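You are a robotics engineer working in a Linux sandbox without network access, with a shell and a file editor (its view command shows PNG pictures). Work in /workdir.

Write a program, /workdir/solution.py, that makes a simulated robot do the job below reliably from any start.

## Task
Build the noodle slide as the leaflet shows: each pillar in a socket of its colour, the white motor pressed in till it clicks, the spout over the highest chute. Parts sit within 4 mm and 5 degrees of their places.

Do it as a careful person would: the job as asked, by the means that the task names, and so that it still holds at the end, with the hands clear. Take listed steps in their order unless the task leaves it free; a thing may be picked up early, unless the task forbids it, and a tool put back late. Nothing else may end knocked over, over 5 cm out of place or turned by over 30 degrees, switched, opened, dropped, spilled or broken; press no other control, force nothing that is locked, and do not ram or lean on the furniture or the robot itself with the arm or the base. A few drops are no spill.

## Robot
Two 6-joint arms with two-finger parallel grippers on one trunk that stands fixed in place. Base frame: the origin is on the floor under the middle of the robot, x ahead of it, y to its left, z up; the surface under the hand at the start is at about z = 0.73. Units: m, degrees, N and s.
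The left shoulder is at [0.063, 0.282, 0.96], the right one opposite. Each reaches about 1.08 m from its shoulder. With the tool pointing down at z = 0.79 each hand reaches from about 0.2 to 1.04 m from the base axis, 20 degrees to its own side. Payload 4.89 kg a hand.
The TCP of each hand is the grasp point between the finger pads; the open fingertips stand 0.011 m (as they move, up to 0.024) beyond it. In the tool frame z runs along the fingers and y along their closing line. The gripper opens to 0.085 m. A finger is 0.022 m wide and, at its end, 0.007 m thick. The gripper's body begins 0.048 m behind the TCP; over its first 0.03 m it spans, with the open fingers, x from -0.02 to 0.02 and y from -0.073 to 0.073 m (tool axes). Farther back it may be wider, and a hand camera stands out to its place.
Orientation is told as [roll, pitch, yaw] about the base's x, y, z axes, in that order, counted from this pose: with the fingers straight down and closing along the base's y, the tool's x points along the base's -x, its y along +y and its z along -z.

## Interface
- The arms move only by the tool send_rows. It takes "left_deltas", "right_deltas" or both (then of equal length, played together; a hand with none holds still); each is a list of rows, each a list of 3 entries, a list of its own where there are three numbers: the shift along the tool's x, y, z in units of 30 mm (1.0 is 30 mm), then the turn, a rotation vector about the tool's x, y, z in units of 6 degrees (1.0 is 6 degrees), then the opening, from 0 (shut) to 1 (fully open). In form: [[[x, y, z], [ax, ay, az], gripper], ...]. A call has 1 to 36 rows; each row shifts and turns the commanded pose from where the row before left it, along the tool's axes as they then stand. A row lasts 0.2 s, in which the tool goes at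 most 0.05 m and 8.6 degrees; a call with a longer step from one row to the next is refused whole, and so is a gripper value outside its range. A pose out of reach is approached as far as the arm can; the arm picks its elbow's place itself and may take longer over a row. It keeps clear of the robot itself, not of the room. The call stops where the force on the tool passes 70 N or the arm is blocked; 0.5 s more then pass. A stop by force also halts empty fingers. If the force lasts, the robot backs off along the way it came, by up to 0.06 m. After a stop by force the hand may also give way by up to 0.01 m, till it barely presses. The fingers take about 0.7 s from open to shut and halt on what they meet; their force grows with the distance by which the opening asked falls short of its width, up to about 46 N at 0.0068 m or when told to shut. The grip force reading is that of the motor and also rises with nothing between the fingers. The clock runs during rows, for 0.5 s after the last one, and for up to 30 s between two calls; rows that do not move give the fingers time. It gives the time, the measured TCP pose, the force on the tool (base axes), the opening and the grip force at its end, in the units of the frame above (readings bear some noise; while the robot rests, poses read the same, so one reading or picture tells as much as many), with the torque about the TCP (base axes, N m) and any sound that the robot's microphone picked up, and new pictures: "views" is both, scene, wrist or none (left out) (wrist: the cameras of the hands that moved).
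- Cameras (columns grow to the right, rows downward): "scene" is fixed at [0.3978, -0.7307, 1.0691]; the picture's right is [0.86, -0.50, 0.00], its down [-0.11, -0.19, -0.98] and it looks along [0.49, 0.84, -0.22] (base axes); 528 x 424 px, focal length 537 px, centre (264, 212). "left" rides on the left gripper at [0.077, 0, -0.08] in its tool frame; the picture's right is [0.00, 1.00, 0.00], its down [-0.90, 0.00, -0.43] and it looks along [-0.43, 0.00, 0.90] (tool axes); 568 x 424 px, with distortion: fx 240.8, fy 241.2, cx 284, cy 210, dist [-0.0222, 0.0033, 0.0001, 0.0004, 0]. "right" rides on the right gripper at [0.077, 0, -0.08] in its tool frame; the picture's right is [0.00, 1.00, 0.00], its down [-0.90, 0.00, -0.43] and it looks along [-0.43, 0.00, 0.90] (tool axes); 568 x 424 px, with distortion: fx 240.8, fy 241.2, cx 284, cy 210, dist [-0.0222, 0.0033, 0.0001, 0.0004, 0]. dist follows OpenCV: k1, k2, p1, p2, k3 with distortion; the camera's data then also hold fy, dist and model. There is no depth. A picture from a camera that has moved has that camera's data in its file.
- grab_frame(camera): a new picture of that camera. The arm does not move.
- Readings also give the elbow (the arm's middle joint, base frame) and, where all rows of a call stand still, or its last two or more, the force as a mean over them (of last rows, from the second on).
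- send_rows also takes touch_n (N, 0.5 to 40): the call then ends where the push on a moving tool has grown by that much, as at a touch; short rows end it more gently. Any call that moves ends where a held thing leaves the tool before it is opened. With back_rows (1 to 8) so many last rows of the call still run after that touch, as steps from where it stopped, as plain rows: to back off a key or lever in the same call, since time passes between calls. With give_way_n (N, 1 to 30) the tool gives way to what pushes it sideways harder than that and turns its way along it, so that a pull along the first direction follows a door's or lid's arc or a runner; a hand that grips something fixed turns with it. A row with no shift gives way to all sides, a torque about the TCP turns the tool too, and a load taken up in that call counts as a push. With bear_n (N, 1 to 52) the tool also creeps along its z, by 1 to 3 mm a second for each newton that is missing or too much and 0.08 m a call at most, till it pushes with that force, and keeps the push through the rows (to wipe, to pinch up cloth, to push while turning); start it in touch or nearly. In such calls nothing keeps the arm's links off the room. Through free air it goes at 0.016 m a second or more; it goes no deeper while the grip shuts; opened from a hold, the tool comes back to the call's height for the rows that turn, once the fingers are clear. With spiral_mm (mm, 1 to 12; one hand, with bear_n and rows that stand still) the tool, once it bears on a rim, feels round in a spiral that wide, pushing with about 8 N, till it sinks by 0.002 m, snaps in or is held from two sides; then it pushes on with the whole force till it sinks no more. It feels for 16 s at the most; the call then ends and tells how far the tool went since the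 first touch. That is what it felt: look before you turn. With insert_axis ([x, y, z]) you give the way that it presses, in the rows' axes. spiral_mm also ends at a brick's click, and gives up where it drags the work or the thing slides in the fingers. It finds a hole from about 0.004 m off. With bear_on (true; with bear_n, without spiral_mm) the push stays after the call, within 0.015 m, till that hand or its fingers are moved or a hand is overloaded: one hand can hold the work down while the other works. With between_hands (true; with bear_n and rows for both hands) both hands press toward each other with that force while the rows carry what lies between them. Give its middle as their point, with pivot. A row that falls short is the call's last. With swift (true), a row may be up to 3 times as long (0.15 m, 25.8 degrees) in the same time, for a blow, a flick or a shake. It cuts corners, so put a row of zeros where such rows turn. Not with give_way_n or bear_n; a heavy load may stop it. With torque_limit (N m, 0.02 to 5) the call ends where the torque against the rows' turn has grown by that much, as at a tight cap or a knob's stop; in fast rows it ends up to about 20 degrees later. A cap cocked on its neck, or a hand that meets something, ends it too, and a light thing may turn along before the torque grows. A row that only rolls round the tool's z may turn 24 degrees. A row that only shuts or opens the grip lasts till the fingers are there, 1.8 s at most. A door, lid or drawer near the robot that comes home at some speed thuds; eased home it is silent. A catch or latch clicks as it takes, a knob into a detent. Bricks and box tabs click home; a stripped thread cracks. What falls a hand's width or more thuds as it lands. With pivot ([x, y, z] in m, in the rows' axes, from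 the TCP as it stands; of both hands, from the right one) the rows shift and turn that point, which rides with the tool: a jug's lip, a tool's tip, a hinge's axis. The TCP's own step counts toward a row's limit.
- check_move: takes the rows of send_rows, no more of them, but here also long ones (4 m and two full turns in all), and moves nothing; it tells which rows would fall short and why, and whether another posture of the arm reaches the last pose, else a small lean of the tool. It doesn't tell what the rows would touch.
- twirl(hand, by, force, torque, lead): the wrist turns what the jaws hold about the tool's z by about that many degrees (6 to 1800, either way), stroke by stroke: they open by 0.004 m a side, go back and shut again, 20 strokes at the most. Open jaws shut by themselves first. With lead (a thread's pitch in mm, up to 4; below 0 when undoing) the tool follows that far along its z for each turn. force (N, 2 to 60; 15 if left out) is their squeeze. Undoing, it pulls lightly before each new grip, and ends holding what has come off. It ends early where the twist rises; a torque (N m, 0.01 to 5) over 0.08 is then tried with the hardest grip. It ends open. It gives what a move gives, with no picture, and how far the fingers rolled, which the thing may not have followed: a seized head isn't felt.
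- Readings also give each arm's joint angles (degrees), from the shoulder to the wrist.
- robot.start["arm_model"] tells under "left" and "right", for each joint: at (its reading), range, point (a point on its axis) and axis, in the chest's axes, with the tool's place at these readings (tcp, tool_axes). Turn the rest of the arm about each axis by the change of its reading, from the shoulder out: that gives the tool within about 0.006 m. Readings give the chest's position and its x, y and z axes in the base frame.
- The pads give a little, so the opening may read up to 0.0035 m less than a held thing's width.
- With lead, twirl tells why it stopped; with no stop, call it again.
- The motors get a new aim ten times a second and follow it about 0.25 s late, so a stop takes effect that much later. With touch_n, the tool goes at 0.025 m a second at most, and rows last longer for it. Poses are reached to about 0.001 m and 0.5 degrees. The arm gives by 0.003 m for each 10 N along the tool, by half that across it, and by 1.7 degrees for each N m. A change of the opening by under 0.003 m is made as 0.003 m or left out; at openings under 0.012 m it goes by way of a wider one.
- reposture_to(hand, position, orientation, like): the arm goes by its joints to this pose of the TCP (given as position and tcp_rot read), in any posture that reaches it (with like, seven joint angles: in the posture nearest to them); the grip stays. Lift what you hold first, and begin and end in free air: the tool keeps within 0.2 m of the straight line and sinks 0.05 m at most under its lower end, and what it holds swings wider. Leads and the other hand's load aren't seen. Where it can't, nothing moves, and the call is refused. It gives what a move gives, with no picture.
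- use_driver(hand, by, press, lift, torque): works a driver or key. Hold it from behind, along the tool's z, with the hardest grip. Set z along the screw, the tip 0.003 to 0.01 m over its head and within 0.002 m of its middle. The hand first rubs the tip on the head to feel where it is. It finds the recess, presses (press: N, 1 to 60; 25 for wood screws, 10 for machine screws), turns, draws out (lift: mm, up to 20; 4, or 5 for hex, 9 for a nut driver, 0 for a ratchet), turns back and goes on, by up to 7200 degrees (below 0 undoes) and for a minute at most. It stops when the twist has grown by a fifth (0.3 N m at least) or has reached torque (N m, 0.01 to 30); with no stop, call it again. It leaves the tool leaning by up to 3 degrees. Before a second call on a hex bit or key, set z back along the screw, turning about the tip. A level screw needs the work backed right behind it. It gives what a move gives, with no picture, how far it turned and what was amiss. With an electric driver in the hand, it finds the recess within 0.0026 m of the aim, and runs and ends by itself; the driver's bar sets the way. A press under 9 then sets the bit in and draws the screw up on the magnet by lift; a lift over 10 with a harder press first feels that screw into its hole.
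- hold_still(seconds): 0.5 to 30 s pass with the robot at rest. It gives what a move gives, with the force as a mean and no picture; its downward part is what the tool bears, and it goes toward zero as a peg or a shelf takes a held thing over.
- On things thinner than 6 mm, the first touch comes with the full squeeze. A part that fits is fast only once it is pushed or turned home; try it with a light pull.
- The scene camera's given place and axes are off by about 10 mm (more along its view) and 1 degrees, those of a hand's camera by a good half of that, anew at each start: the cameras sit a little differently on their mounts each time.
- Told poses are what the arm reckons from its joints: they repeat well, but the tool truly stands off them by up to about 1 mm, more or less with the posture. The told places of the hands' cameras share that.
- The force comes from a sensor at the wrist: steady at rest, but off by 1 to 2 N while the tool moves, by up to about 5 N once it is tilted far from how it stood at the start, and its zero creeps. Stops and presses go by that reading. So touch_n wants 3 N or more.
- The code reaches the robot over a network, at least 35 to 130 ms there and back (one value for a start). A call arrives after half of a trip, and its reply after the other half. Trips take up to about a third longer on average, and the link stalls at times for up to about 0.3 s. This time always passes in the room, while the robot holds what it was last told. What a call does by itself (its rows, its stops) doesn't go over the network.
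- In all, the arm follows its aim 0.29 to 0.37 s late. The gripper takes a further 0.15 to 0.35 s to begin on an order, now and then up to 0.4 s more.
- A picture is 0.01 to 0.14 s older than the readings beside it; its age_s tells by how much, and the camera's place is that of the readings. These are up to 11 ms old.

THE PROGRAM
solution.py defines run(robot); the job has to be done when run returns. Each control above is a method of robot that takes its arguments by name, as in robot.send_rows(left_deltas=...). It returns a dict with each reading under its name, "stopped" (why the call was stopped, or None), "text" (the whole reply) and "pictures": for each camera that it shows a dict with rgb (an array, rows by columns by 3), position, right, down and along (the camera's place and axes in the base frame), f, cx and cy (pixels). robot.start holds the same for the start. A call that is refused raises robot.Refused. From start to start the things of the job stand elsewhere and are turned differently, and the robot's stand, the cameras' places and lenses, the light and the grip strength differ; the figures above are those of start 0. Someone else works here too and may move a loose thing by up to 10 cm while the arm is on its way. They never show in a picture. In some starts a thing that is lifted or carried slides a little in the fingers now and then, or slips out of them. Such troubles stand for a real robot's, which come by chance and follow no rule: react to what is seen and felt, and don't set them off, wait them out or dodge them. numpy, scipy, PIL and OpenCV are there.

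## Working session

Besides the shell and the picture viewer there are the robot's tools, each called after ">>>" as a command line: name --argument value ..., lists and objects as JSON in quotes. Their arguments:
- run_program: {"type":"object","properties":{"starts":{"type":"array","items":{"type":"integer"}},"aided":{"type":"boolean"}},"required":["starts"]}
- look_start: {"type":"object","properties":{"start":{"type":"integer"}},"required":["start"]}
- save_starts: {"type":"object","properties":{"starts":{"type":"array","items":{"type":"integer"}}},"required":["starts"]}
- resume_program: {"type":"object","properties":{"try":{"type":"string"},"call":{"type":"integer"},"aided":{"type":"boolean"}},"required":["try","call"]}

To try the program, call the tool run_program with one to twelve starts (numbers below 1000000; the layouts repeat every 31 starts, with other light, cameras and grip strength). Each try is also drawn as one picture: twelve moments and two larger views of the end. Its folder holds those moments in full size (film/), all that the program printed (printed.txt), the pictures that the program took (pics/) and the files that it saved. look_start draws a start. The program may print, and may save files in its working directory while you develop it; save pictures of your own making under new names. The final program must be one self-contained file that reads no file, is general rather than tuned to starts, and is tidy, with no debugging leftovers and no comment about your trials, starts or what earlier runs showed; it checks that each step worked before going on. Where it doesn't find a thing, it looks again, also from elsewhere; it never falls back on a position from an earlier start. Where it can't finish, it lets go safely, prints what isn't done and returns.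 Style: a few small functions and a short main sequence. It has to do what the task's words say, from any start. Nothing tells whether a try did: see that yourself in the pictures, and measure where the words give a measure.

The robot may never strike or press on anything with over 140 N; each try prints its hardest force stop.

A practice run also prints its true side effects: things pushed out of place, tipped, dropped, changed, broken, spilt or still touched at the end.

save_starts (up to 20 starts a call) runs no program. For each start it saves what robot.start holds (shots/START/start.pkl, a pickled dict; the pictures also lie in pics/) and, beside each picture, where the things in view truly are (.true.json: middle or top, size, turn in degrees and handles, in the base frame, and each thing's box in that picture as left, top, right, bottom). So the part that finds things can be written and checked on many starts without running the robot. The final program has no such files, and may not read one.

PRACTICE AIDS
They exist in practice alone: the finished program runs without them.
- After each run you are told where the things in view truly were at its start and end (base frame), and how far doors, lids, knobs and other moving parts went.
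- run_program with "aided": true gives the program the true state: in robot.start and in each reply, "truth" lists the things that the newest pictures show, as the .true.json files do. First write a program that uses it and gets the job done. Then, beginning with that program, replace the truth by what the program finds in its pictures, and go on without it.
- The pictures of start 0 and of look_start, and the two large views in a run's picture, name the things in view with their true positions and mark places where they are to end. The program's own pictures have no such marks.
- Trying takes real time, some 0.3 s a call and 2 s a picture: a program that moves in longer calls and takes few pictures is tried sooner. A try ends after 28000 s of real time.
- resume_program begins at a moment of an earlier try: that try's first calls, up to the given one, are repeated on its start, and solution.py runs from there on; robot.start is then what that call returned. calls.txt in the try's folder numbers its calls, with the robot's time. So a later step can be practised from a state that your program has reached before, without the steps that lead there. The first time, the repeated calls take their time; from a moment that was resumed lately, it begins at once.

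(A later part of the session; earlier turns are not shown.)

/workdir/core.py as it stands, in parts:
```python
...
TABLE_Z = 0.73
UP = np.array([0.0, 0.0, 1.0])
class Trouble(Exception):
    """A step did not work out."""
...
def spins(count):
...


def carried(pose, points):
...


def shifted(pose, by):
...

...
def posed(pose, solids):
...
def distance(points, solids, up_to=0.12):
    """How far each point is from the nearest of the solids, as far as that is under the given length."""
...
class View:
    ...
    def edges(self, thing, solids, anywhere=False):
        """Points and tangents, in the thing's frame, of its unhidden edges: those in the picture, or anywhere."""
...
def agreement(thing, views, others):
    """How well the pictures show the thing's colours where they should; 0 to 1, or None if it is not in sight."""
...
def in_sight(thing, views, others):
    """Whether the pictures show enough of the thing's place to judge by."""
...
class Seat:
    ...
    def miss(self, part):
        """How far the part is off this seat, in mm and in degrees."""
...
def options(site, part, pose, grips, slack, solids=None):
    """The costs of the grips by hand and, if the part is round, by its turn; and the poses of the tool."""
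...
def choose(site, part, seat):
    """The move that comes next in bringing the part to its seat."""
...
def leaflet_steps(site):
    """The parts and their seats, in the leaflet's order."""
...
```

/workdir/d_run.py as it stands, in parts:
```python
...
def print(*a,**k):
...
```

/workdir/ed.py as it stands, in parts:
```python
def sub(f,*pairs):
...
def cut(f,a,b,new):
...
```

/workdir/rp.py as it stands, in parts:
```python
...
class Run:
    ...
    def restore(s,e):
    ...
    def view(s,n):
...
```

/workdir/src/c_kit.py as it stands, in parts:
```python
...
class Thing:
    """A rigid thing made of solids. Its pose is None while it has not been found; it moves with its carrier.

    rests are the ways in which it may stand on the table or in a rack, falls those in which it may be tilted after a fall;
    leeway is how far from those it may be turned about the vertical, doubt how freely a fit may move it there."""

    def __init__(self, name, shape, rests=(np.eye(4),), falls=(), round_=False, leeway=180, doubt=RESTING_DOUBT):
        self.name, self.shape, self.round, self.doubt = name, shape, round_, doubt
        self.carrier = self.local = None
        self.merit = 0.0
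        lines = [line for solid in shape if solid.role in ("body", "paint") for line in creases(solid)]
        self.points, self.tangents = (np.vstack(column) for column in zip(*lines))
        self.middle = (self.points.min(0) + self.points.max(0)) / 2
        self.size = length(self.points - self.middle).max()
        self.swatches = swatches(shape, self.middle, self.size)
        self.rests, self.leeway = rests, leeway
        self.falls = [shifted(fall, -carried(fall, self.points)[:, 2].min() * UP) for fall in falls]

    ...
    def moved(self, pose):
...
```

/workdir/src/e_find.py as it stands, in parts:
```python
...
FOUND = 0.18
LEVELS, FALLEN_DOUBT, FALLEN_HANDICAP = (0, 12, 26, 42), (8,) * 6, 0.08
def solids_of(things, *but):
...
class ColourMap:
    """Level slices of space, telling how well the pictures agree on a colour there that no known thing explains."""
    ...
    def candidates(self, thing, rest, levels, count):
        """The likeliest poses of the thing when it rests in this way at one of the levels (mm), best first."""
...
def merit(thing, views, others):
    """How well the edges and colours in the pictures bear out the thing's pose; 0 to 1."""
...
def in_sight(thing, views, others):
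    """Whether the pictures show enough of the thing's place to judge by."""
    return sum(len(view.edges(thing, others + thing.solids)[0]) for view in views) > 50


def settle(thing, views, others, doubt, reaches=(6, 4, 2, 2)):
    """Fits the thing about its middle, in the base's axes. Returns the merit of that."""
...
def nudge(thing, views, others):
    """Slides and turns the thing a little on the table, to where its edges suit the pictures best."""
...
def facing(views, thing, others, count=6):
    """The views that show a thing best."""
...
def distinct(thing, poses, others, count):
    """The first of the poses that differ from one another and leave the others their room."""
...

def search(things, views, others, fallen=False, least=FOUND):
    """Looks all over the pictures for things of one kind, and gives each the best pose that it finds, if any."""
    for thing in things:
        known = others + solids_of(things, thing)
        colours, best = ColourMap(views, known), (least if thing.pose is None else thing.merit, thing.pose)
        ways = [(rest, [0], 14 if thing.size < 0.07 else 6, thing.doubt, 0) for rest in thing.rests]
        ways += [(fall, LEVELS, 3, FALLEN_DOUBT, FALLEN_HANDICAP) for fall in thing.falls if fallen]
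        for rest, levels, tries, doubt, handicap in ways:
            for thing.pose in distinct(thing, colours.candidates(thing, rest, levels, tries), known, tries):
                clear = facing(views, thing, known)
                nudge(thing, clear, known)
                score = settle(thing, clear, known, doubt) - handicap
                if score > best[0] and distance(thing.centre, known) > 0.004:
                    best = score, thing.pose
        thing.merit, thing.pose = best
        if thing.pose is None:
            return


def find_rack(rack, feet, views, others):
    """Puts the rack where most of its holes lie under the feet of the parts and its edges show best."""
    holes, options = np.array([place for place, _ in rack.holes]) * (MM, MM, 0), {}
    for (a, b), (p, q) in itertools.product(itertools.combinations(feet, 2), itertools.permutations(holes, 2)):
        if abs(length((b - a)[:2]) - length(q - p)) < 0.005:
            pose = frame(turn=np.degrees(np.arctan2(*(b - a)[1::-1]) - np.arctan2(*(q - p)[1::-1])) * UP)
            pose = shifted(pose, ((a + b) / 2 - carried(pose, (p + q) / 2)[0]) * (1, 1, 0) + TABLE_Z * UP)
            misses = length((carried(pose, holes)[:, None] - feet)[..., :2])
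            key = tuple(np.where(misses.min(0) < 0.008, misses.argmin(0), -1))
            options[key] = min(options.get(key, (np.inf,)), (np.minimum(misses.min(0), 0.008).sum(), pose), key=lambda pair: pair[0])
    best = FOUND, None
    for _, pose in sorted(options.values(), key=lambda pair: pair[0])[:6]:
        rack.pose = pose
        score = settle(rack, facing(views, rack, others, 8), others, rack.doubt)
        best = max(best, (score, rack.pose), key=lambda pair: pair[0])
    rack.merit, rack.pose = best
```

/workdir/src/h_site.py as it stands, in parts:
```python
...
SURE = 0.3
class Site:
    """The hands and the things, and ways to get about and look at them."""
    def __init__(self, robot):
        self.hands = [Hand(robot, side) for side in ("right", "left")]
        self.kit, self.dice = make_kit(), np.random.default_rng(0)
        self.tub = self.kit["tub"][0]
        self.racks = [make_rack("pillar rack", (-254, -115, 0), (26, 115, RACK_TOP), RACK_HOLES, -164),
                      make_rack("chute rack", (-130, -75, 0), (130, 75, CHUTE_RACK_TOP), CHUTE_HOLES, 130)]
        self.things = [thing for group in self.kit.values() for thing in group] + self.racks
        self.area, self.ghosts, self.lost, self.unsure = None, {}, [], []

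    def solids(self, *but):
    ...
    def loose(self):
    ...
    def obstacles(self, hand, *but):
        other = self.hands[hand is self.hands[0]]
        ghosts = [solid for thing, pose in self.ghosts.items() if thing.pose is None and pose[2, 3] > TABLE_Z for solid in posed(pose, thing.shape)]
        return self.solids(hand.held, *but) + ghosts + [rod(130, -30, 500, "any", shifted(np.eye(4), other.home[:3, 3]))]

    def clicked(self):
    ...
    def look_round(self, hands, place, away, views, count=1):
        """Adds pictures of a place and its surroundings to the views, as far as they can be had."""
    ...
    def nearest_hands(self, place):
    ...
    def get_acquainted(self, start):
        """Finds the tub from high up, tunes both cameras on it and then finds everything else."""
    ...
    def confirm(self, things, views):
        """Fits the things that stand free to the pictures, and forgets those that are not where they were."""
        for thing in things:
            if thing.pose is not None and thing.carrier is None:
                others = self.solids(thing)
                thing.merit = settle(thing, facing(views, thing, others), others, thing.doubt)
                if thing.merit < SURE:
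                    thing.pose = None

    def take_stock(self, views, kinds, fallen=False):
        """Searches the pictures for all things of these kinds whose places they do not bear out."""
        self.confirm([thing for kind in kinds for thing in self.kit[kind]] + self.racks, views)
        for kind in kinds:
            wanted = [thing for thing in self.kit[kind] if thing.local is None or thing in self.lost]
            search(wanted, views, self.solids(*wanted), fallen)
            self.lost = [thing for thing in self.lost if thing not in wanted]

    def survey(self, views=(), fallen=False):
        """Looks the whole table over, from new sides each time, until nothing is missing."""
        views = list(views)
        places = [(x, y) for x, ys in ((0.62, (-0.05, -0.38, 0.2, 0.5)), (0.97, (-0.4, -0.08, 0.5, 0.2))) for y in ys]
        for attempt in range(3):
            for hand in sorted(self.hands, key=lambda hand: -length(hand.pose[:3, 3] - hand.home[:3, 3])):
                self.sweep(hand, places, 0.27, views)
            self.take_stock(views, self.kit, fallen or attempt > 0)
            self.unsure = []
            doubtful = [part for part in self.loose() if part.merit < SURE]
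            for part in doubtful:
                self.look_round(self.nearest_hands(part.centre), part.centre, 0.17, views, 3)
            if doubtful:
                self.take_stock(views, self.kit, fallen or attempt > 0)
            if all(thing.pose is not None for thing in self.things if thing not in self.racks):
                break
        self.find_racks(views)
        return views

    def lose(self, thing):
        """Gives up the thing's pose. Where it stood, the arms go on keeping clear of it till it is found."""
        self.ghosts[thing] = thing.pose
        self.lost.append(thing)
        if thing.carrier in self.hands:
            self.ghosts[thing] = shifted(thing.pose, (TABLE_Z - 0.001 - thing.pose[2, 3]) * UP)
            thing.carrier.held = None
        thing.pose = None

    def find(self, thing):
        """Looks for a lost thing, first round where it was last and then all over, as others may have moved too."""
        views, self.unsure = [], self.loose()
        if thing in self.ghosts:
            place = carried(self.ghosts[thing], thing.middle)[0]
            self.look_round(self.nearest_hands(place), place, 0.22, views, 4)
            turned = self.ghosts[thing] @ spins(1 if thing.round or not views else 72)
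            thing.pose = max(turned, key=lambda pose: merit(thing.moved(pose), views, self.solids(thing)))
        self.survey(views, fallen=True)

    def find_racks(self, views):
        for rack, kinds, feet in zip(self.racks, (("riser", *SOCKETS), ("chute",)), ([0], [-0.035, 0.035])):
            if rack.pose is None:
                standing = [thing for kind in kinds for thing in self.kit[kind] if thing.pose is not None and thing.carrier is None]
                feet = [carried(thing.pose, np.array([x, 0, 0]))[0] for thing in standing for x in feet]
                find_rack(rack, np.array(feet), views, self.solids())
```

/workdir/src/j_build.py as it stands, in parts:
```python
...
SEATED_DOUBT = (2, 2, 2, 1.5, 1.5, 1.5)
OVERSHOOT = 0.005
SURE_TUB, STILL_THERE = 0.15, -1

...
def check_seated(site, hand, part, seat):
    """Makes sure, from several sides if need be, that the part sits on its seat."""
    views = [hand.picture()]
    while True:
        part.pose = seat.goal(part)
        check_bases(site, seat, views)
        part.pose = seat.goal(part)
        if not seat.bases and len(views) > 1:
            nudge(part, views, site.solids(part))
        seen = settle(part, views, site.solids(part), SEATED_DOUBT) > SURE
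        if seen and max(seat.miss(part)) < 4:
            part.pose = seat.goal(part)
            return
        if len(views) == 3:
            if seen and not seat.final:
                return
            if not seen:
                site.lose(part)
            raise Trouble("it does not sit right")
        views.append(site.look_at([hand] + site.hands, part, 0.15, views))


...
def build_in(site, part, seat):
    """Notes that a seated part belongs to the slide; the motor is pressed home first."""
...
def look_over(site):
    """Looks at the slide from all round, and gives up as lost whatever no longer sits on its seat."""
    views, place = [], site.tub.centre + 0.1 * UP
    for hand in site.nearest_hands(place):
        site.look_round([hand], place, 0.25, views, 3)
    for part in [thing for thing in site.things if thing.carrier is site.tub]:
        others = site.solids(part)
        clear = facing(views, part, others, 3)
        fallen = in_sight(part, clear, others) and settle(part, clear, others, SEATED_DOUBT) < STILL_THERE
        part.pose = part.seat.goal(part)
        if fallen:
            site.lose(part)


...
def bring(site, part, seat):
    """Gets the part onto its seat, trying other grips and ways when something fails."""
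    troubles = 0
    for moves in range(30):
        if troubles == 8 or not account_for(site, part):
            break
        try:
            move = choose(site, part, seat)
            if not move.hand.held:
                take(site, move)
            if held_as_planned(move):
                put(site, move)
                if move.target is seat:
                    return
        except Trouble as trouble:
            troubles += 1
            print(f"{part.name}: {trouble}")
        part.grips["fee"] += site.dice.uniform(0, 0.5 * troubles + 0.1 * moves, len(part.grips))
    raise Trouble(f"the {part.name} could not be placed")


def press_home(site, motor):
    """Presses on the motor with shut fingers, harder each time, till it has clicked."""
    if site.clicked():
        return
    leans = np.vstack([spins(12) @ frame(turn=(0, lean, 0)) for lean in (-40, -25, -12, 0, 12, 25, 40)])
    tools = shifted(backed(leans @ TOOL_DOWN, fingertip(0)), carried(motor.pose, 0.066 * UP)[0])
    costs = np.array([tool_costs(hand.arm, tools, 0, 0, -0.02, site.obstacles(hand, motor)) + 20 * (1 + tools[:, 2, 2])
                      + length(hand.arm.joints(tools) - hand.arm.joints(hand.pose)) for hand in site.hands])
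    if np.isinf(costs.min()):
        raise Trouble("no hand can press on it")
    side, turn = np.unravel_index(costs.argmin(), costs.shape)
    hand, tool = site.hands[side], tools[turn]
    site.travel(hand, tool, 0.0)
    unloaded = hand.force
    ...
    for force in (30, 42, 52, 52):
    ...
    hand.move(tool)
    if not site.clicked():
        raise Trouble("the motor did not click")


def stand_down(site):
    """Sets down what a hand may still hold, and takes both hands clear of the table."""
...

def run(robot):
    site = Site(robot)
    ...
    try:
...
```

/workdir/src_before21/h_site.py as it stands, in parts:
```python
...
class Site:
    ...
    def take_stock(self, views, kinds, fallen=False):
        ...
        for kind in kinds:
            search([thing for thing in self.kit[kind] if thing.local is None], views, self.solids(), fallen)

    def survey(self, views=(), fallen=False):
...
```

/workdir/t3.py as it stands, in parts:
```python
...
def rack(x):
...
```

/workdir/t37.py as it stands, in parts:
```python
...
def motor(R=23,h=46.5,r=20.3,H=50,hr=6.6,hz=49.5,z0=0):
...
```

>>> run_program --starts '[73,105,63,65,66,69,70,71]' --aided true

```text
start 73: the program ran to its end; ended at 1278 s after 519 calls; force stops 0; side effects: none; picture: runs/022_start73/film.png
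truly, at the start (base frame, m): noodle slide tub middle [0.71, 0.075, 0.748], turned -90.0 degrees; blue-banded pillar middle [0.832, -0.143, 0.83], turned -87.0 degrees; blue-banded pillar middle [0.842, -0.323, 0.83], turned -87.0 degrees; bamboo chute middle [0.667, 0.372, 0.768], turned -77.0 degrees; white-banded pillar middle [0.756, -0.147, 0.807], turned -87.0 degrees; white-banded pillar middle [0.839, -0.263, 0.807], turned -87.0 degrees; bamboo chute middle [0.735, 0.388, 0.768], turned -77.0 degrees; yellow-banded pillar middle [0.684, -0.211, 0.783], turned -87.0 degrees; yellow-banded pillar middle [0.69, -0.331, 0.783], turned -87.0 degrees; bamboo chute middle [0.804, 0.403, 0.768], turned -77.0 degrees; red-banded pillar middle [0.581, -0.415, 0.755], turned 165.0 degrees; red-banded pillar middle [0.662, -0.4, 0.755], turned -158.0 degrees; bamboo chute middle [0.872, 0.419, 0.768], turned -77.0 degrees; riser pipe middle [0.76, -0.207, 0.798], turned -87.0 degrees; riser pipe middle [0.766, -0.327, 0.798], turned -87.0 degrees; noodle basket middle [0.561, 0.299, 0.75], turned -83.0 degrees
truly, at the end (base frame, m): noodle slide tub middle [0.71, 0.076, 0.748], turned -90.0 degrees; blue-banded pillar middle [0.795, 0.076, 0.837], turned 3.0 degrees; blue-banded pillar middle [0.796, 0.006, 0.837], turned -167.0 degrees; bamboo chute middle [0.795, 0.059, 0.95], turned -89.0 degrees; white-banded pillar middle [0.741, -0.04, 0.814], turned -116.0 degrees; white-banded pillar middle [0.67, -0.039, 0.814], turned -43.0 degrees; bamboo chute middle [0.724, -0.04, 0.903], turned 180.0 degrees; yellow-banded pillar middle [0.625, 0.015, 0.79], turned -38.0 degrees; yellow-banded pillar middle [0.625, 0.085, 0.79], turned 4.0 degrees; bamboo chute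 middle [0.625, 0.032, 0.856], turned 90.0 degrees; red-banded pillar middle [0.75, 0.131, 0.767], turned -177.0 degrees; red-banded pillar middle [0.68, 0.13, 0.767], turned -141.0 degrees; bamboo chute middle [0.697, 0.13, 0.809], turned 0.0 degrees; riser pipe middle [0.795, 0.194, 0.931], turned -117.0 degrees; riser pipe middle [0.795, 0.194, 0.831], turned -101.0 degrees; noodle basket middle [0.803, 0.131, 0.762], turned -53.0 degrees
#407 spout: the left hand did not arrive: stopped in row 14 (left hand): the held thing left the tool; the commanded pose is now the measured one
#456 spout: the tub is not where it was
#517 Stopped, as the spout could not be placed. Not built in: spout, black pillar, dish.
#519 cpu 319 real 1790 MB 272

start 105: the program ran to its end; ended at 1382 s after 586 calls; force stops 0; side effects: slide pipe0 is still touched; picture: runs/022_start105/film.png
truly, at the start (base frame, m): noodle slide tub middle [0.833, 0.133, 0.748], turned -86.0 degrees; blue-banded pillar middle [0.924, -0.115, 0.83], turned -90.0 degrees; blue-banded pillar middle [0.924, -0.295, 0.83], turned -90.0 degrees; bamboo chute middle [0.758, 0.452, 0.768], turned -95.0 degrees; white-banded pillar middle [0.848, -0.115, 0.807], turned -90.0 degrees; white-banded pillar middle [0.924, -0.235, 0.807], turned -90.0 degrees; bamboo chute middle [0.827, 0.445, 0.768], turned -95.0 degrees; yellow-banded pillar middle [0.772, -0.175, 0.783], turned -90.0 degrees; yellow-banded pillar middle [0.772, -0.295, 0.783], turned -90.0 degrees; bamboo chute middle [0.897, 0.439, 0.768], turned -95.0 degrees; red-banded pillar middle [0.993, -0.242, 0.755], turned -117.0 degrees; red-banded pillar middle [0.626, -0.215, 0.755], turned 136.0 degrees; bamboo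 chute middle [0.967, 0.433, 0.768], turned -95.0 degrees; riser pipe middle [0.848, -0.175, 0.798], turned -90.0 degrees; riser pipe middle [0.848, -0.295, 0.798], turned -90.0 degrees; noodle basket middle [0.62, 0.196, 0.75], turned -131.0 degrees
truly, at the end (base frame, m): noodle slide tub middle [0.833, 0.133, 0.748], turned -86.0 degrees; blue-banded pillar middle [0.923, 0.069, 0.837], turned -130.0 degrees; blue-banded pillar middle [0.918, 0.138, 0.837], turned -56.0 degrees; bamboo chute middle [0.919, 0.122, 0.95], turned -86.0 degrees; white-banded pillar middle [0.871, 0.02, 0.814], turned -56.0 degrees; white-banded pillar middle [0.801, 0.015, 0.814], turned -131.0 degrees; bamboo chute middle [0.855, 0.019, 0.903], turned -176.0 degrees; yellow-banded pillar middle [0.753, 0.067, 0.79], turned -100.0 degrees; yellow-banded pillar middle [0.748, 0.136, 0.79], turned -29.0 degrees; bamboo chute middle [0.752, 0.084, 0.856], turned 94.0 degrees; red-banded pillar middle [0.869, 0.19, 0.767], turned 179.0 degrees; red-banded pillar middle [0.799, 0.185, 0.767], turned 172.0 degrees; bamboo chute middle [0.816, 0.186, 0.809], turned 4.0 degrees; riser pipe middle [0.45, 0.601, 1.122], turned -109.0 degrees; riser pipe middle [0.848, -0.295, 0.798], turned -90.0 degrees; noodle basket middle [0.922, 0.195, 0.762], turned -82.0 degrees
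#401 riser: the left hand did not arrive: stopped in row 24 (left hand): the held thing left the tool; the commanded pose is now the measured one
#442 riser: the tub is not where it was
#471 riser: the tub is not where it was
#499 riser: the tub is not where it was
#527 riser: the tub is not where it was
#556 riser: the tub is not where it was
#585 riser: the tub is not where it was
#586 enough
#586 cpu 181 real 1798 MB 232

start 63: the program ran to its end; ended at 1037 s after 476 calls; force stops 0; side effects: none; picture: runs/022_start63/film.png
truly, at the start (base frame, m): noodle slide tub middle [0.618, -0.006, 0.748], turned -90.0 degrees; blue-banded pillar middle [0.855, -0.253, 0.83], turned -87.0 degrees; blue-banded pillar middle [0.865, -0.433, 0.83], turned -87.0 degrees; bamboo chute middle [0.595, 0.269, 0.768], turned -90.0 degrees; white-banded pillar middle [0.779, -0.257, 0.807], turned -87.0 degrees; white-banded pillar middle [0.861, -0.373, 0.807], turned -87.0 degrees; bamboo chute middle [0.665, 0.269, 0.768], turned -90.0 degrees; yellow-banded pillar middle [0.706, -0.321, 0.783], turned -87.0 degrees; yellow-banded pillar middle [0.713, -0.441, 0.783], turned -87.0 degrees; bamboo chute middle [0.735, 0.269, 0.768], turned -90.0 degrees; red-banded pillar middle [0.867, -0.051, 0.755], turned -87.0 degrees; red-banded pillar middle [0.539, -0.391, 0.755], turned 173.0 degrees; bamboo chute middle [0.805, 0.269, 0.768], turned -90.0 degrees; riser pipe middle [0.782, -0.317, 0.798], turned -87.0 degrees; riser pipe middle [0.789, -0.437, 0.798], turned -87.0 degrees; noodle basket middle [0.557, 0.43, 0.75], turned -63.0 degrees
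truly, at the end (base frame, m): noodle slide tub middle [0.618, -0.006, 0.748], turned -90.0 degrees; blue-banded pillar middle [0.703, -0.005, 0.837], turned -101.0 degrees; blue-banded pillar middle [0.704, -0.075, 0.837], turned 79.0 degrees; bamboo chute middle [0.703, -0.022, 0.95], turned -90.0 degrees; white-banded pillar middle [0.648, -0.12, 0.814], turned -41.0 degrees; white-banded pillar middle [0.578, -0.121, 0.814], turned -42.0 degrees; bamboo chute middle [0.631, -0.12, 0.903], turned 180.0 degrees; yellow-banded pillar middle [0.533, -0.066, 0.79], turned -56.0 degrees; yellow-banded pillar middle [0.533, 0.003, 0.79], turned 34.0 degrees; bamboo chute middle [0.533, -0.049, 0.856], turned 90.0 degrees; red-banded pillar middle [0.588, 0.05, 0.767], turned -71.0 degrees; red-banded pillar middle [0.658, 0.05, 0.767], turned -155.0 degrees; bamboo chute middle [0.605, 0.05, 0.809], turned 0.0 degrees; riser pipe middle [0.702, 0.113, 0.931], turned 4.0 degrees; riser pipe middle [0.702, 0.113, 0.831], turned -115.0 degrees; noodle basket middle [0.71, 0.05, 0.762], turned -18.0 degrees
#476 cpu 106 real 1427 MB 228

start 65: the program ran to its end; ended at 2203 s after 722 calls; force stops 0; side effects: slide pipe0 is still touched; picture: runs/022_start65/film.png
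truly, at the start (base frame, m): noodle slide tub middle [0.67, -0.039, 0.748], turned -93.0 degrees; blue-banded pillar middle [0.824, -0.265, 0.83], turned -90.0 degrees; blue-banded pillar middle [0.824, -0.445, 0.83], turned -90.0 degrees; bamboo chute middle [0.678, 0.297, 0.768], turned -88.0 degrees; white-banded pillar middle [0.748, -0.265, 0.807], turned -90.0 degrees; white-banded pillar middle [0.824, -0.385, 0.807], turned -90.0 degrees; bamboo chute middle [0.748, 0.299, 0.768], turned -88.0 degrees; yellow-banded pillar middle [0.672, -0.325, 0.783], turned -90.0 degrees; yellow-banded pillar middle [0.672, -0.445, 0.783], turned -90.0 degrees; bamboo chute middle [0.818, 0.301, 0.768], turned -88.0 degrees; red-banded pillar middle [0.876, -0.044, 0.755], turned -19.0 degrees; red-banded pillar middle [0.964, -0.44, 0.755], turned 128.0 degrees; bamboo chute middle [0.888, 0.303, 0.768], turned -88.0 degrees; riser pipe middle [0.748, -0.325, 0.798], turned -90.0 degrees; riser pipe middle [0.748, -0.445, 0.798], turned -90.0 degrees; noodle basket middle [0.551, 0.182, 0.75], turned 128.0 degrees
truly, at the end (base frame, m): noodle slide tub middle [0.687, -0.058, 0.748], turned -101.0 degrees; blue-banded pillar middle [0.77, -0.074, 0.837], turned -113.0 degrees; blue-banded pillar middle [0.756, -0.142, 0.838], turned 1.0 degrees; bamboo chute middle [0.726, -0.29, 0.777], turned 50.0 degrees; white-banded pillar middle [0.694, -0.177, 0.814], turned -94.0 degrees; white-banded pillar middle [0.625, -0.163, 0.814], turned -58.0 degrees; bamboo chute middle [0.717, -0.217, 0.778], turned -134.0 degrees; yellow-banded pillar middle [0.606, -0.032, 0.791], turned -9.0 degrees; yellow-banded pillar middle [0.592, -0.1, 0.79], turned -58.0 degrees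; bamboo chute middle [0.595, -0.084, 0.856], turned 79.0 degrees; red-banded pillar middle [0.737, -0.012, 0.767], turned -30.0 degrees; red-banded pillar middle [0.668, 0.001, 0.767], turned 159.0 degrees; bamboo chute middle [0.684, -0.002, 0.809], turned -10.0 degrees; riser pipe middle [0.445, -0.6, 1.112], turned -58.0 degrees; riser pipe middle [0.794, 0.041, 0.831], turned -130.0 degrees; noodle basket middle [0.789, -0.021, 0.762], turned 103.0 degrees
#386 riser: the tub is not where it was
#453 riser: the tub is not where it was
#509 riser: the tub is not where it was
#586 riser: the tub is not where it was
#643 riser: the tub is not where it was
#720 riser: the tub is not where it was
#722 enough
#722 cpu 792 real 3663 MB 284

start 66: the program ran to its end; ended at 1058 s after 491 calls; force stops 0; side effects: none; picture: runs/022_start66/film.png
truly, at the start (base frame, m): noodle slide tub middle [0.845, 0.115, 0.748], turned -90.0 degrees; blue-banded pillar middle [0.963, -0.111, 0.83], turned -92.0 degrees; blue-banded pillar middle [0.957, -0.291, 0.83], turned -92.0 degrees; bamboo chute middle [0.77, 0.435, 0.768], turned -90.0 degrees; white-banded pillar middle [0.887, -0.109, 0.807], turned -92.0 degrees; white-banded pillar middle [0.959, -0.231, 0.807], turned -92.0 degrees; bamboo chute middle [0.84, 0.435, 0.768], turned -90.0 degrees; yellow-banded pillar middle [0.809, -0.167, 0.783], turned -92.0 degrees; yellow-banded pillar middle [0.805, -0.287, 0.783], turned -92.0 degrees; bamboo chute middle [0.91, 0.435, 0.768], turned -90.0 degrees; red-banded pillar middle [0.881, -0.431, 0.755], turned 70.0 degrees; red-banded pillar middle [0.657, -0.197, 0.755], turned 132.0 degrees; bamboo chute middle [0.98, 0.436, 0.768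], turned -90.0 degrees; riser pipe middle [0.885, -0.169, 0.798], turned -92.0 degrees; riser pipe middle [0.881, -0.289, 0.798], turned -92.0 degrees; noodle basket middle [0.656, 0.38, 0.75], turned -38.0 degrees
truly, at the end (base frame, m): noodle slide tub middle [0.845, 0.115, 0.748], turned -90.0 degrees; blue-banded pillar middle [0.93, 0.046, 0.837], turned -152.0 degrees; blue-banded pillar middle [0.93, 0.115, 0.837], turned -92.0 degrees; bamboo chute middle [0.931, 0.099, 0.95], turned -90.0 degrees; white-banded pillar middle [0.876, 0.0, 0.814], turned -77.0 degrees; white-banded pillar middle [0.806, 0.001, 0.814], turned -137.0 degrees; bamboo chute middle [0.859, 0.001, 0.903], turned 180.0 degrees; yellow-banded pillar middle [0.76, 0.125, 0.79], turned -15.0 degrees; yellow-banded pillar middle [0.761, 0.055, 0.79], turned -63.0 degrees; bamboo chute middle [0.761, 0.072, 0.856], turned 90.0 degrees; red-banded pillar middle [0.816, 0.17, 0.767], turned 115.0 degrees; red-banded pillar middle [0.885, 0.17, 0.767], turned 143.0 degrees; bamboo chute middle [0.832, 0.17, 0.809], turned 0.0 degrees; riser pipe middle [0.93, 0.234, 0.831], turned -91.0 degrees; riser pipe middle [0.929, 0.234, 0.931], turned -62.0 degrees; noodle basket middle [0.938, 0.17, 0.762], turned -23.0 degrees
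#491 cpu 93 real 1411 MB 228

start 69: the program ran to its end; ended at 1107 s after 461 calls; force stops 1, the hardest at 77 N; side effects: none; picture: runs/022_start69/film.png
truly, at the start (base frame, m): noodle slide tub middle [0.71, -0.055, 0.748], turned -91.0 degrees; blue-banded pillar middle [0.878, -0.255, 0.83], turned -90.0 degrees; blue-banded pillar middle [0.878, -0.435, 0.83], turned -90.0 degrees; bamboo chute middle [0.653, 0.26, 0.768], turned -95.0 degrees; white-banded pillar middle [0.802, -0.255, 0.807], turned -90.0 degrees; white-banded pillar middle [0.878, -0.375, 0.807], turned -90.0 degrees; bamboo chute middle [0.722, 0.253, 0.768], turned -95.0 degrees; yellow-banded pillar middle [0.726, -0.316, 0.783], turned -90.0 degrees; yellow-banded pillar middle [0.726, -0.436, 0.783], turned -90.0 degrees; bamboo chute middle [0.792, 0.247, 0.768], turned -95.0 degrees; red-banded pillar middle [0.608, -0.518, 0.755], turned -56.0 degrees; red-banded pillar middle [0.744, -0.515, 0.755], turned 38.0 degrees; bamboo chute middle [0.862, 0.241, 0.768], turned -95.0 degrees; riser pipe middle [0.802, -0.315, 0.798], turned -90.0 degrees; riser pipe middle [0.802, -0.435, 0.798], turned -90.0 degrees; noodle basket middle [0.534, 0.29, 0.75], turned -73.0 degrees
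truly, at the end (base frame, m): noodle slide tub middle [0.696, 0.139, 0.748], turned -89.0 degrees; blue-banded pillar middle [0.781, 0.14, 0.837], turned 4.0 degrees; blue-banded pillar middle [0.782, 0.07, 0.837], turned 79.0 degrees; bamboo chute middle [0.683, 0.082, 0.769], turned 47.0 degrees; white-banded pillar middle [0.728, 0.024, 0.814], turned -101.0 degrees; white-banded pillar middle [0.658, 0.023, 0.814], turned -39.0 degrees; bamboo chute middle [0.711, 0.024, 0.903], turned -178.0 degrees; yellow-banded pillar middle [0.612, 0.078, 0.79], turned -58.0 degrees; yellow-banded pillar middle [0.611, 0.148, 0.79], turned 16.0 degrees; bamboo chute middle [0.612, 0.094, 0.856], turned 90.0 degrees; red-banded pillar middle [0.735, 0.195, 0.767], turned -8.0 degrees; red-banded pillar middle [0.666, 0.194, 0.767], turned 81.0 degrees; bamboo chute middle [0.682, 0.195, 0.809], turned 0.0 degrees; riser pipe middle [0.78, 0.258, 0.831], turned -133.0 degrees; riser pipe middle [0.783, 0.02, 0.766], turned -68.0 degrees; noodle basket middle [0.789, 0.195, 0.762], turned -86.0 degrees
#378 riser: the tub is not where it was
#454 Stopped, as the riser could not be placed. Not built in: riser, spout, black pillar, dish.
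#461 cpu 184 real 1625 MB 321

start 70: the program ran to its end; ended at 1256 s after 560 calls; force stops 0; side effects: none; picture: runs/022_start70/film.png
truly, at the start (base frame, m): noodle slide tub middle [0.745, 0.017, 0.748], turned -74.0 degrees; blue-banded pillar middle [0.859, -0.22, 0.83], turned -86.0 degrees; blue-banded pillar middle [0.872, -0.399, 0.83], turned -86.0 degrees; bamboo chute middle [0.711, 0.336, 0.768], turned -89.0 degrees; white-banded pillar middle [0.783, -0.225, 0.807], turned -86.0 degrees; white-banded pillar middle [0.868, -0.339, 0.807], turned -86.0 degrees; bamboo chute middle [0.781, 0.338, 0.768], turned -89.0 degrees; yellow-banded pillar middle [0.712, -0.291, 0.783], turned -86.0 degrees; yellow-banded pillar middle [0.721, -0.41, 0.783], turned -86.0 degrees; bamboo chute middle [0.851, 0.339, 0.768], turned -89.0 degrees; red-banded pillar middle [0.569, -0.216, 0.755], turned 84.0 degrees; red-banded pillar middle [0.943, -0.344, 0.755], turned -76.0 degrees; bamboo chute middle [0.921, 0.341, 0.768], turned -89.0 degrees; riser pipe middle [0.788, -0.285, 0.798], turned -86.0 degrees; riser pipe middle [0.796, -0.405, 0.798], turned -86.0 degrees; noodle basket middle [0.636, 0.262, 0.75], turned -88.0 degrees
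truly, at the end (base frame, m): noodle slide tub middle [0.745, 0.017, 0.748], turned -74.0 degrees; blue-banded pillar middle [0.827, 0.041, 0.837], turned -55.0 degrees; blue-banded pillar middle [0.846, -0.027, 0.838], turned -130.0 degrees; bamboo chute middle [0.831, 0.024, 0.95], turned -74.0 degrees; white-banded pillar middle [0.805, -0.085, 0.814], turned -40.0 degrees; white-banded pillar middle [0.738, -0.105, 0.814], turned 160.0 degrees; bamboo chute middle [0.789, -0.09, 0.903], turned -164.0 degrees; yellow-banded pillar middle [0.68, -0.065, 0.79], turned -40.0 degrees; yellow-banded pillar middle [0.66, 0.003, 0.79], turned 34.0 degrees; bamboo chute middle [0.675, -0.049, 0.856], turned 106.0 degrees; red-banded pillar middle [0.701, 0.061, 0.767], turned 93.0 degrees; bamboo chute middle [0.717, 0.067, 0.809], turned 16.0 degrees; riser pipe middle [0.794, 0.154, 0.931], turned -85.0 degrees; riser pipe middle [0.794, 0.154, 0.831], turned -90.0 degrees; noodle basket middle [0.819, 0.095, 0.762], turned -13.0 degrees; water spout middle [0.801, 0.129, 0.999], turned -74.0 degrees
#45 basket: it is not where it was
#447 spout: it does not sit right
#560 cpu 160 real 1678 MB 229

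start 71: the program ran to its end; ended at 1160 s after 528 calls; force stops 0; side effects: none; picture: runs/022_start71/film.png
truly, at the start (base frame, m): noodle slide tub middle [0.755, 0.065, 0.748], turned -179.0 degrees; blue-banded pillar middle [0.81, -0.125, 0.83], turned -88.0 degrees; blue-banded pillar middle [0.816, -0.304, 0.83], turned -88.0 degrees; bamboo chute middle [0.646, 0.442, 0.768], turned -85.0 degrees; white-banded pillar middle [0.734, -0.127, 0.807], turned -88.0 degrees; white-banded pillar middle [0.814, -0.245, 0.807], turned -88.0 degrees; bamboo chute middle [0.716, 0.449, 0.768], turned -85.0 degrees; yellow-banded pillar middle [0.66, -0.189, 0.783], turned -88.0 degrees; yellow-banded pillar middle [0.664, -0.309, 0.783], turned -88.0 degrees; bamboo chute middle [0.786, 0.455, 0.768], turned -85.0 degrees; red-banded pillar middle [0.538, 0.024, 0.755], turned -64.0 degrees; red-banded pillar middle [0.925, -0.291, 0.755], turned 12.0 degrees; bamboo chute middle [0.782, 0.278, 0.761], turned -10.0 degrees; riser pipe middle [0.736, -0.187, 0.798], turned -88.0 degrees; riser pipe middle [0.74, -0.307, 0.798], turned -88.0 degrees; noodle basket middle [0.559, 0.356, 0.75], turned -114.0 degrees
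truly, at the end (base frame, m): noodle slide tub middle [0.755, 0.065, 0.748], turned -179.0 degrees; blue-banded pillar middle [0.757, -0.02, 0.837], turned -116.0 degrees; blue-banded pillar middle [0.687, -0.022, 0.837], turned -72.0 degrees; bamboo chute middle [0.74, -0.021, 0.95], turned -179.0 degrees; white-banded pillar middle [0.64, 0.032, 0.814], turned -101.0 degrees; white-banded pillar middle [0.639, 0.102, 0.814], turned -130.0 degrees; bamboo chute middle [0.64, 0.049, 0.903], turned 91.0 degrees; yellow-banded pillar middle [0.693, 0.148, 0.79], turned -71.0 degrees; yellow-banded pillar middle [0.763, 0.15, 0.79], turned -88.0 degrees; bamboo chute middle [0.71, 0.149, 0.856], turned 1.0 degrees; red-banded pillar middle [0.811, 0.026, 0.767], turned -18.0 degrees; red-banded pillar middle [0.809, 0.096, 0.767], turned -1.0 degrees; bamboo chute middle [0.81, 0.08, 0.809], turned -89.0 degrees; riser pipe middle [0.875, -0.017, 0.931], turned -102.0 degrees; riser pipe middle [0.875, -0.017, 0.831], turned -132.0 degrees; noodle basket middle [0.812, -0.028, 0.762], turned 173.0 degrees
#393 riser: the tub is not where it was
#528 cpu 112 real 1574 MB 229
```

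```bash
cd /workdir
for k in 69 71 105; do echo == $k; grep -v TRUTH runs/022_start$k/log.txt | grep -B3 -A6 -m1 "tub is not" | cut -c1-260; done; echo == 73;  grep -v TRUTH runs/022_start73/log.txt | tail -14 | cut -c1-260; echo == 70; grep -B3 -A3 "sit right" runs/022_start70/log.txt | cut -c1-300; for k in 63 66 70 71; do grep OVER runs/022_start$k/log.txt | sed 's/  OVER //' | tr '\n' ' '; echo; done
```

```text
== 69
    put hold#358:48/0.5/0.3d tub:51/0.5 mot:45/0.3 f14:5.8 tub:50/0.3 mot:56/0.3 ted#366:51/1.5/0d miss1.5/0.4 
#366 812s riser r15/15 [ 801.9 -435.5  798.1]  ght#368:63/0.3/0d f6:0.7 ght#372:56/0.7/0d f30:0.5 hold#376:48/0.9/0.1d w27.5 
    put hold#378:49/0.7/0.2d tub:0/0.6 
  *** riser: the tub is not where it was

  FIND#454 tub False cpu 95 
  *** Stopped, as the riser could not be placed. Not built in: riser, spout, black pillar, dish.

  !#456 stopped in row 34 (right hand): the force on the tool passed its limit at 77 N (the readings are from after the stop); the commanded pose is now the m F [-0.5 -2.3  4.3] w 27.5 f6:225.2 <#458 heard: thud > 
  *** cpu 184 real 1625 MB 321
== 71
    put hold#368:0/0.7/0.3d tub:56/1.2 f14:6.9 tub:60/0.4 mot:77/0.2 ted#373:60/0.5/0d miss0.5/0.2 
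#373 806s riser r15/15 [ 735.3 -187.6  798.5]  ght#375:72/0.8/0d f6:0.5 ght#379:66/0.4/0d f30:0.7 hold#382:59/0.5/0.2d w27.6 
    put hold#384:57/0.5/0.2d ris:27/0.9 f14:5.6 tub:0/1.0 
  *** riser: the tub is not where it was

  FIND#422 tub (array([754.7,  63.6, 748. ]), 0, np.float64(0.59)) cpu 12 
#422 914s riser r22/22 [874.8 -17.7 931.6]  ght#426:59/0.2/0d f6:0.6 ght#430:55/0.3/0d f30:0.5 hold#435:53/1.1/-0.0d w27.6 
    put hold#437:55/0.2/-0.1d f14:5.7 ted#446:58/0.8/0d miss0.8/0.2 
#446 966s spout r40/50 [546.1 -84.4 740.9]  ght#448:61/0.9/0d f6:0.3 ght#452:55/0.3/0d f30:0.9 hold#455:47/0.9/0.2d w27.6 
    put hold#457:41/0.1/0.6d tub:57/0.4 ris:65/0.2 f14:5.5 tub:58/0.5 ris:64/0.7 ted#466:43/0.5/1d miss0.5/0.5 
== 105
  FIND#428 riser (array([861.3, 241.2, 765.3]), 74, np.float64(0.4)) cpu 12 
#428 925s riser l34/59 [861.3 241.2 765.3]  ght#432:60/0.8/0d f6:1.1 ght#435:56/0.3/0d f30:0.8 hold#440:51/0.4/-0.0d w28.1 
    put hold#442:46/1.7/0.5d tub:0/1.5 
  *** riser: the tub is not where it was

  FIND#469 tub (array([832.6, 132.6, 748. ]), 0, np.float64(0.58)) cpu 13 
    put hold#471:46/0.2/0.2d tub:0/1.7 
  *** riser: the tub is not where it was

  FIND#497 tub (array([832.7, 132.7, 748. ]), 0, np.float64(0.55)) cpu 13 
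== 73
#395 868s spout l40/50 [ 516.6 -344.2  740.7] STATION ght#397:55/2.0/0d f6:0.9 ght#401:54/0.7/0d f30:1.0 hold#406:41/1.4/-0.9d w27.5 
    put 
  !#407 stopped in row 14 (left hand): the held thing left the tool; the commanded pose is now the measured one F [ 0.9 -0.9 -1.6] w 0.0 
  *** spout: the left hand did not arrive: stopped in row 14 (left hand): the held thing left the tool; the commanded pose is now the measured one

  FIND#434 spout (array([ 691.2, -281.5,  768.8]), 90, np.float64(0.34)) cpu 56 
#434 956s spout r40/50 [ 691.2 -281.5  768.8]  ght#437:57/1.3/0d f6:0.9 ght#441:56/0.2/0d f30:0.7 hold#445:46/0.4/0.6d w27.5 
    put hold#447:39/0.1/0.3d ris:65/0.4 f14:5.7 tub:0/0.6 
  *** spout: the tub is not where it was

  FIND#517 tub (array([709.9,  75.4, 748. ]), 0, np.float64(0.55)) cpu 157 
  *** Stopped, as the spout could not be placed. Not built in: spout, black pillar, dish.

  *** cpu 319 real 1790 MB 272
== 70
    put hold#417:41/0.1/0.2d tub:54/0.7 ris:58/0.3 f14:5.6 tub:55/0.2 ris:53/0.4 ted#424:51/1.4/0d miss1.4/0.1 
#424 942s spout l0/0 [ 633.  -262.8  767. ]  ght#426:56/0.6/1d f6:0.6 ght#430:55/0.4/0d f30:0.3 hold#433:49/0.8/-0.1d w28.1 
    put hold#435:15/0.5/1.0d tub:56/0.3 ris:67/0.8 f14:4.7 tub:57/0.2 ris:58/1.3 ted#442:29/0.6/1d tub:53/0.4 ris:53/0.9 ted#445:28/0.4/1d tub:54/0.0 ris:56/0.8 ted#447:29/0.5/1d 
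  *** spout: it does not sit right

  FIND#473 spout (array([ 803.5,  130.4, 1000.1]), 0, np.float64(0.4)) cpu 45 
#473 1043s spout l0/0 [ 803.5  130.4 1000.1]  ght#477:45/0.3/0d f6:0.6 ght#481:47/0.1/0d f30:0.6 SLID#486:36/11.2/7.4d w28.1 
bla:53/1.5/0d/n278  blu:46/1.2/0d/n313  blu:52/1.4/0d/n275  whi:35/0.6/0d/n225  whi:40/1.1/1d/n247  yel:38/1.6/0d/n157  yel:43/1.5/0d/n181  dis:71/1.5/0d/n244  red:29/0.5/1d/n79  red:22/1.4/1d/n69  chu:63/0.5/0d/n309  chu:55/1.8/0d/n330  chu:49/1.3/1d/n272  chu:54/1.0/0d/n323  ris:42/1.1/0d/n142  ris:45/0.7/0d/n113  mot:62/0.3/1d/n360  bas:50/1.4/0d/n141  spo:20/0.9/1d/n116  
bla:50/0.9/0d/n281  blu:51/1.0/0d/n286  blu:54/0.8/0d/n342  whi:36/0.7/0d/n286  whi:42/0.6/0d/n218  yel:27/1.0/1d/n51  yel:24/0.2/0d/n146  dis:70/0.9/0d/n249  red:27/1.0/0d/n90  red:22/1.9/1d/n78  chu:61/1.2/0d/n325  chu:53/1.2/0d/n313  chu:58/0.8/1d/n215  chu:55/0.9/0d/n355  ris:37/1.7/0d/n123  ris:43/0.9/0d/n98  mot:57/0.9/0d/n381  bas:46/1.1/0d/n155  
bla:49/1.2/0d/n279  blu:46/0.8/0d/n317  blu:46/0.9/0d/n319  whi:28/1.1/1d/n224  whi:35/0.9/0d/n225  yel:33/1.4/0d/n136  yel:35/0.9/0d/n151  dis:70/1.3/0d/n260  chu:49/1.5/0d/n304  chu:57/1.1/0d/n354  chu:53/0.8/0d/n372  chu:45/1.1/0d/n298  ris:45/1.1/1d/n149  ris:32/1.0/0d/n100  mot:50/0.5/1d/n383  bas:46/1.4/1d/n149  spo:21/1.5/0d/n54  
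bla:47/2.1/0d/n277  blu:43/1.6/0d/n321  blu:44/1.8/0d/n286  whi:35/3.3/2d/n243  whi:34/1.3/0d/n202  yel:24/2.2/1d/n74  yel:29/1.9/1d/n139  dis:72/2.1/0d/n260  chu:50/1.9/1d/n302  chu:53/2.1/0d/n283  chu:50/1.3/0d/n279  chu:60/1.3/1d/n274  ris:46/1.0/0d/n130  ris:45/0.9/0d/n109  mot:59/0.7/1d/n321  bas:46/1.2/0d/n140  spo:36/1.0/1d/n127  
```

```bash
cd /workdir && cat > /tmp/e1.py <<'EOF'
from ed import *
sub('src/c_kit.py','''        self.carrier = self.local = None
        self.merit = 0.0
''','''        self.carrier = self.local = self.last_seen = None
        self.merit, self.ghost = 0.0, []
''','''Its pose is None while it has not been found; it moves with its carrier.
''','''It moves with its carrier.

    While it is not found its pose is None, and its ghost holds the solids that stood where it was last seen.''')
cut('src/e_find.py','def search(','def find_rack(','''def search(things, views, others, fallen=False, least=FOUND):
    """Looks all over the pictures for things of one kind, and gives a pose to each one that it finds."""
    for thing in things:
        known = others + solids_of(things)
        colours, best = ColourMap(views, known), (least, None)
        ways = [(rest, [0], 14 if thing.size < 0.07 else 6, thing.doubt, 0) for rest in thing.rests]
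        ways += [(fall, LEVELS, 3, FALLEN_DOUBT, FALLEN_HANDICAP) for fall in thing.falls if fallen]
        guesses = [(pose, doubt, handicap) for rest, levels, tries, doubt, handicap in ways
                   for pose in distinct(thing, colours.candidates(thing, rest, levels, tries), known, tries)]
        for thing.pose, doubt, handicap in guesses + [(thing.last_seen, thing.doubt, 0)] * (thing.last_seen is not None):
            clear = facing(views, thing, known)
            nudge(thing, clear, known)
            score = settle(thing, clear, known, doubt) - handicap
            if score > best[0] and distance(thing.centre, known) > 0.004:
                best = score, thing.pose
        thing.merit, thing.pose = best


''')
sub('src/e_find.py','''    return sum(len(view.edges(thing, others + thing.solids)[0]) for view in views) > 50
''','''    edges = sum(len(view.edges(thing, others + thing.solids)[0]) for view in views)
    return edges > 50 and agreement(thing, views, others) is not None
''')
sub('src/h_site.py','self.area, self.ghosts, self.lost, self.unsure = None, {}, [], []','self.area, self.lost, self.unsure = None, [], []',
'''        ghosts = [solid for thing, pose in self.ghosts.items() if thing.pose is None and pose[2, 3] > TABLE_Z for solid in posed(pose, thing.shape)]
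''','''        ghosts = [solid for thing in self.things if thing.pose is None for solid in thing.ghost]
''','''and forgets those that are not where they were."""''','''and gives up those that are not where they were."""''',
'''                if thing.merit < SURE:
                    thing.pose = None
''','''                if thing.merit < SURE:
                    self.lose(thing)
''','''            wanted = [thing for thing in self.kit[kind] if thing.local is None or thing in self.lost]
            search(wanted, views, self.solids(*wanted), fallen)
            self.lost = [thing for thing in self.lost if thing not in wanted]
''','''            search([thing for thing in self.kit[kind] if thing.local is None], views, self.solids(), fallen)
''','''        self.find_racks(views)
        return views
''','''        self.find_racks(views)
        self.lost = []
        return views
''')
cut('src/h_site.py','    def lose(','    def find_racks(','''    def lose(self, thing):
        """Gives up the thing's pose. Till it is found, the arms keep clear of where it stood with all that it carries."""
        thing.last_seen, thing.ghost = thing.pose, solids_of([other for other in self.things if thing in (other, other.carrier)])
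        if thing.carrier in self.hands:
            thing.last_seen, thing.ghost = shifted(thing.pose, (TABLE_Z - thing.pose[2, 3]) * UP), []
            thing.carrier.held = None
        thing.pose = None
        self.lost.append(thing)

    def find(self, thing):
        """Looks for a lost thing, first round where it was last and then all over, as others may have moved too."""
        views, self.unsure = [], self.loose()
        if thing.last_seen is not None:
            place = carried(thing.last_seen, thing.middle)[0]
            self.look_round(self.nearest_hands(place), place, 0.22, views, 4)
            turned = thing.last_seen @ spins(1 if thing.round or not views else 72)
            thing.last_seen = max(turned, key=lambda pose: merit(thing.moved(pose), views, self.solids(thing)))
            thing.pose = None if isinstance(thing, Part) else thing.last_seen
        self.survey(views, fallen=True)

''')
sub('src/h_site.py','''                find_rack(rack, np.array(feet), views, self.solids())''','''                find_rack(rack, np.array(feet), views, self.solids())''')
sub('src/e_find.py','''    for _, pose in sorted(options.values(), key=lambda pair: pair[0])[:6]:
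        rack.pose = pose
''','''    likely = [pose for _, pose in sorted(options.values(), key=lambda pair: pair[0])[:6]]
    for rack.pose in likely + [rack.last_seen] * (rack.last_seen is not None):
''')
sub('src/j_build.py','''        seen = settle(part, views, site.solids(part), SEATED_DOUBT) > SURE
''','''        seen = settle(part, views, site.solids(part), SEATED_DOUBT) > (SURE if len(views) < 3 else FAINT)
''','SURE_TUB, STILL_THERE = 0.15, -1','SURE_TUB, FAINT, STILL_THERE = 0.15, 0.22, 0.13',
'''    for part in [thing for thing in site.things if thing.carrier is site.tub]:''',
'''    for part in [thing for thing in site.things if thing.carrier is site.tub and site.tub not in thing.seat.bases]:''',
'''gives up as lost whatever no longer sits on its seat."""''','''gives up as lost whatever has come off the pillars or the motor."""''',
'''trying other grips and ways when something fails."""''','''trying other grips and ways when something fails. Returns how often it did."""''',
'''        try:
            move = choose(site, part, seat)
''','''        try:
            if part.carrier is None and max(seat.miss(part)) < 3:
                build_in(site, part, seat)
                return troubles
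            move = choose(site, part, seat)
''','''                if move.target is seat:
                    return
''','''                if move.target is seat:
                    return troubles
''','''    if not site.clicked():
        raise Trouble("the motor did not click")''','''    if not site.clicked():
        site.lose(motor)
        raise Trouble("it did not click")''')
cut('src/j_build.py','def run(robot):',None,'''def unbuilt(site, steps):
    return [(part, seat) for part, seat in steps if part.carrier is not site.tub]


def build(site, steps):
    """Takes the steps in their order. The slide is looked over after any trouble and at the end."""
    for _ in range(len(steps) + 6):
        if unbuilt(site, steps):
            troubles = bring(site, *unbuilt(site, steps)[0])
            if troubles or not unbuilt(site, steps):
                look_over(site)
    if unbuilt(site, steps):
        raise Trouble("parts keep coming off")


def run(robot):
    site = Site(robot)
    steps = leaflet_steps(site)
    try:
        site.get_acquainted(robot.start)
        build(site, steps)
    except Trouble as trouble:
        print(f"Stopped, as {trouble}. Not built in: {', '.join(part.name for part, _ in unbuilt(site, steps))}.")
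    stand_down(site)
''')
EOF
PYTHONPATH=. python /tmp/e1.py && python build.py - && sed -n '/^class Thing/,/def __init__/p' src/c_kit.py && cat > t63.py <<'EOF'
"""merits of absent and present parts at their seats, in pictures from all round"""
from rp import *
for name,a,b in (('022_start71',394,422),('022_start105',443,469),('022_start105',402,428),('021_start57',401,427),('021_start51',495,520),('021_start74',336,576),('021_start59',52,77)):
    R=Run(name);ns=[n for n in sorted(R.log) if a<=n<=b][:12];V=[R.view(n) for n in ns];R.restore(R.marks[min((k for k in R.marks if k>=b),default=max(R.marks))]);s=R.site;out=[]
    for part,seat in leaflet_steps(s):
        if s.tub in seat.bases or any(x.pose is None or x.carrier is not s.tub for x in seat.bases): continue
        built=part.carrier is s.tub;old=part.carrier,part.local;part.carrier=None;part.pose=seat.pose;oth=s.solids(part);c=facing(V,part,oth,3)
        out.append(f"{part.name[:3]}{'+' if built else '-'}{settle(part,c,oth,SEATED_DOUBT)*100:.0f}" if in_sight(part,c,oth) else part.name[:3]+'?');part.carrier,part.local=old
    print(name,*out)
EOF
python t63.py
```

```text
class Thing:
    """A rigid thing made of solids. It moves with its carrier.

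    While it is not found its pose is None, and its ghost holds the solids that stood where it was last seen.
    rests are the ways in which it may stand on the table or in a rack, falls those in which it may be tilted after a fall;
    leeway is how far from those it may be turned about the vertical, doubt how freely a fit may move it there."""

    def __init__(self, name, shape, rests=(np.eye(4),), falls=(), round_=False, leeway=180, doubt=RESTING_DOUBT):
022_start71 chu+59 chu+57 chu+55 chu+60 ris+46 ris-60
022_start105 chu+49 chu+56 chu+62 chu+56 ris-8
022_start105 chu+59 chu+53 chu+55 chu+53 ris-24
021_start57 chu+50 chu+60 chu+57 chu+52 ris+56 ris-7
021_start51 chu+34 chu+42 chu+39 chu? ris+31 ris? spo? dis?
021_start74 chu+55 chu+7 chu+2 chu+4 ris+0 ris? spo? dis?
021_start59
```

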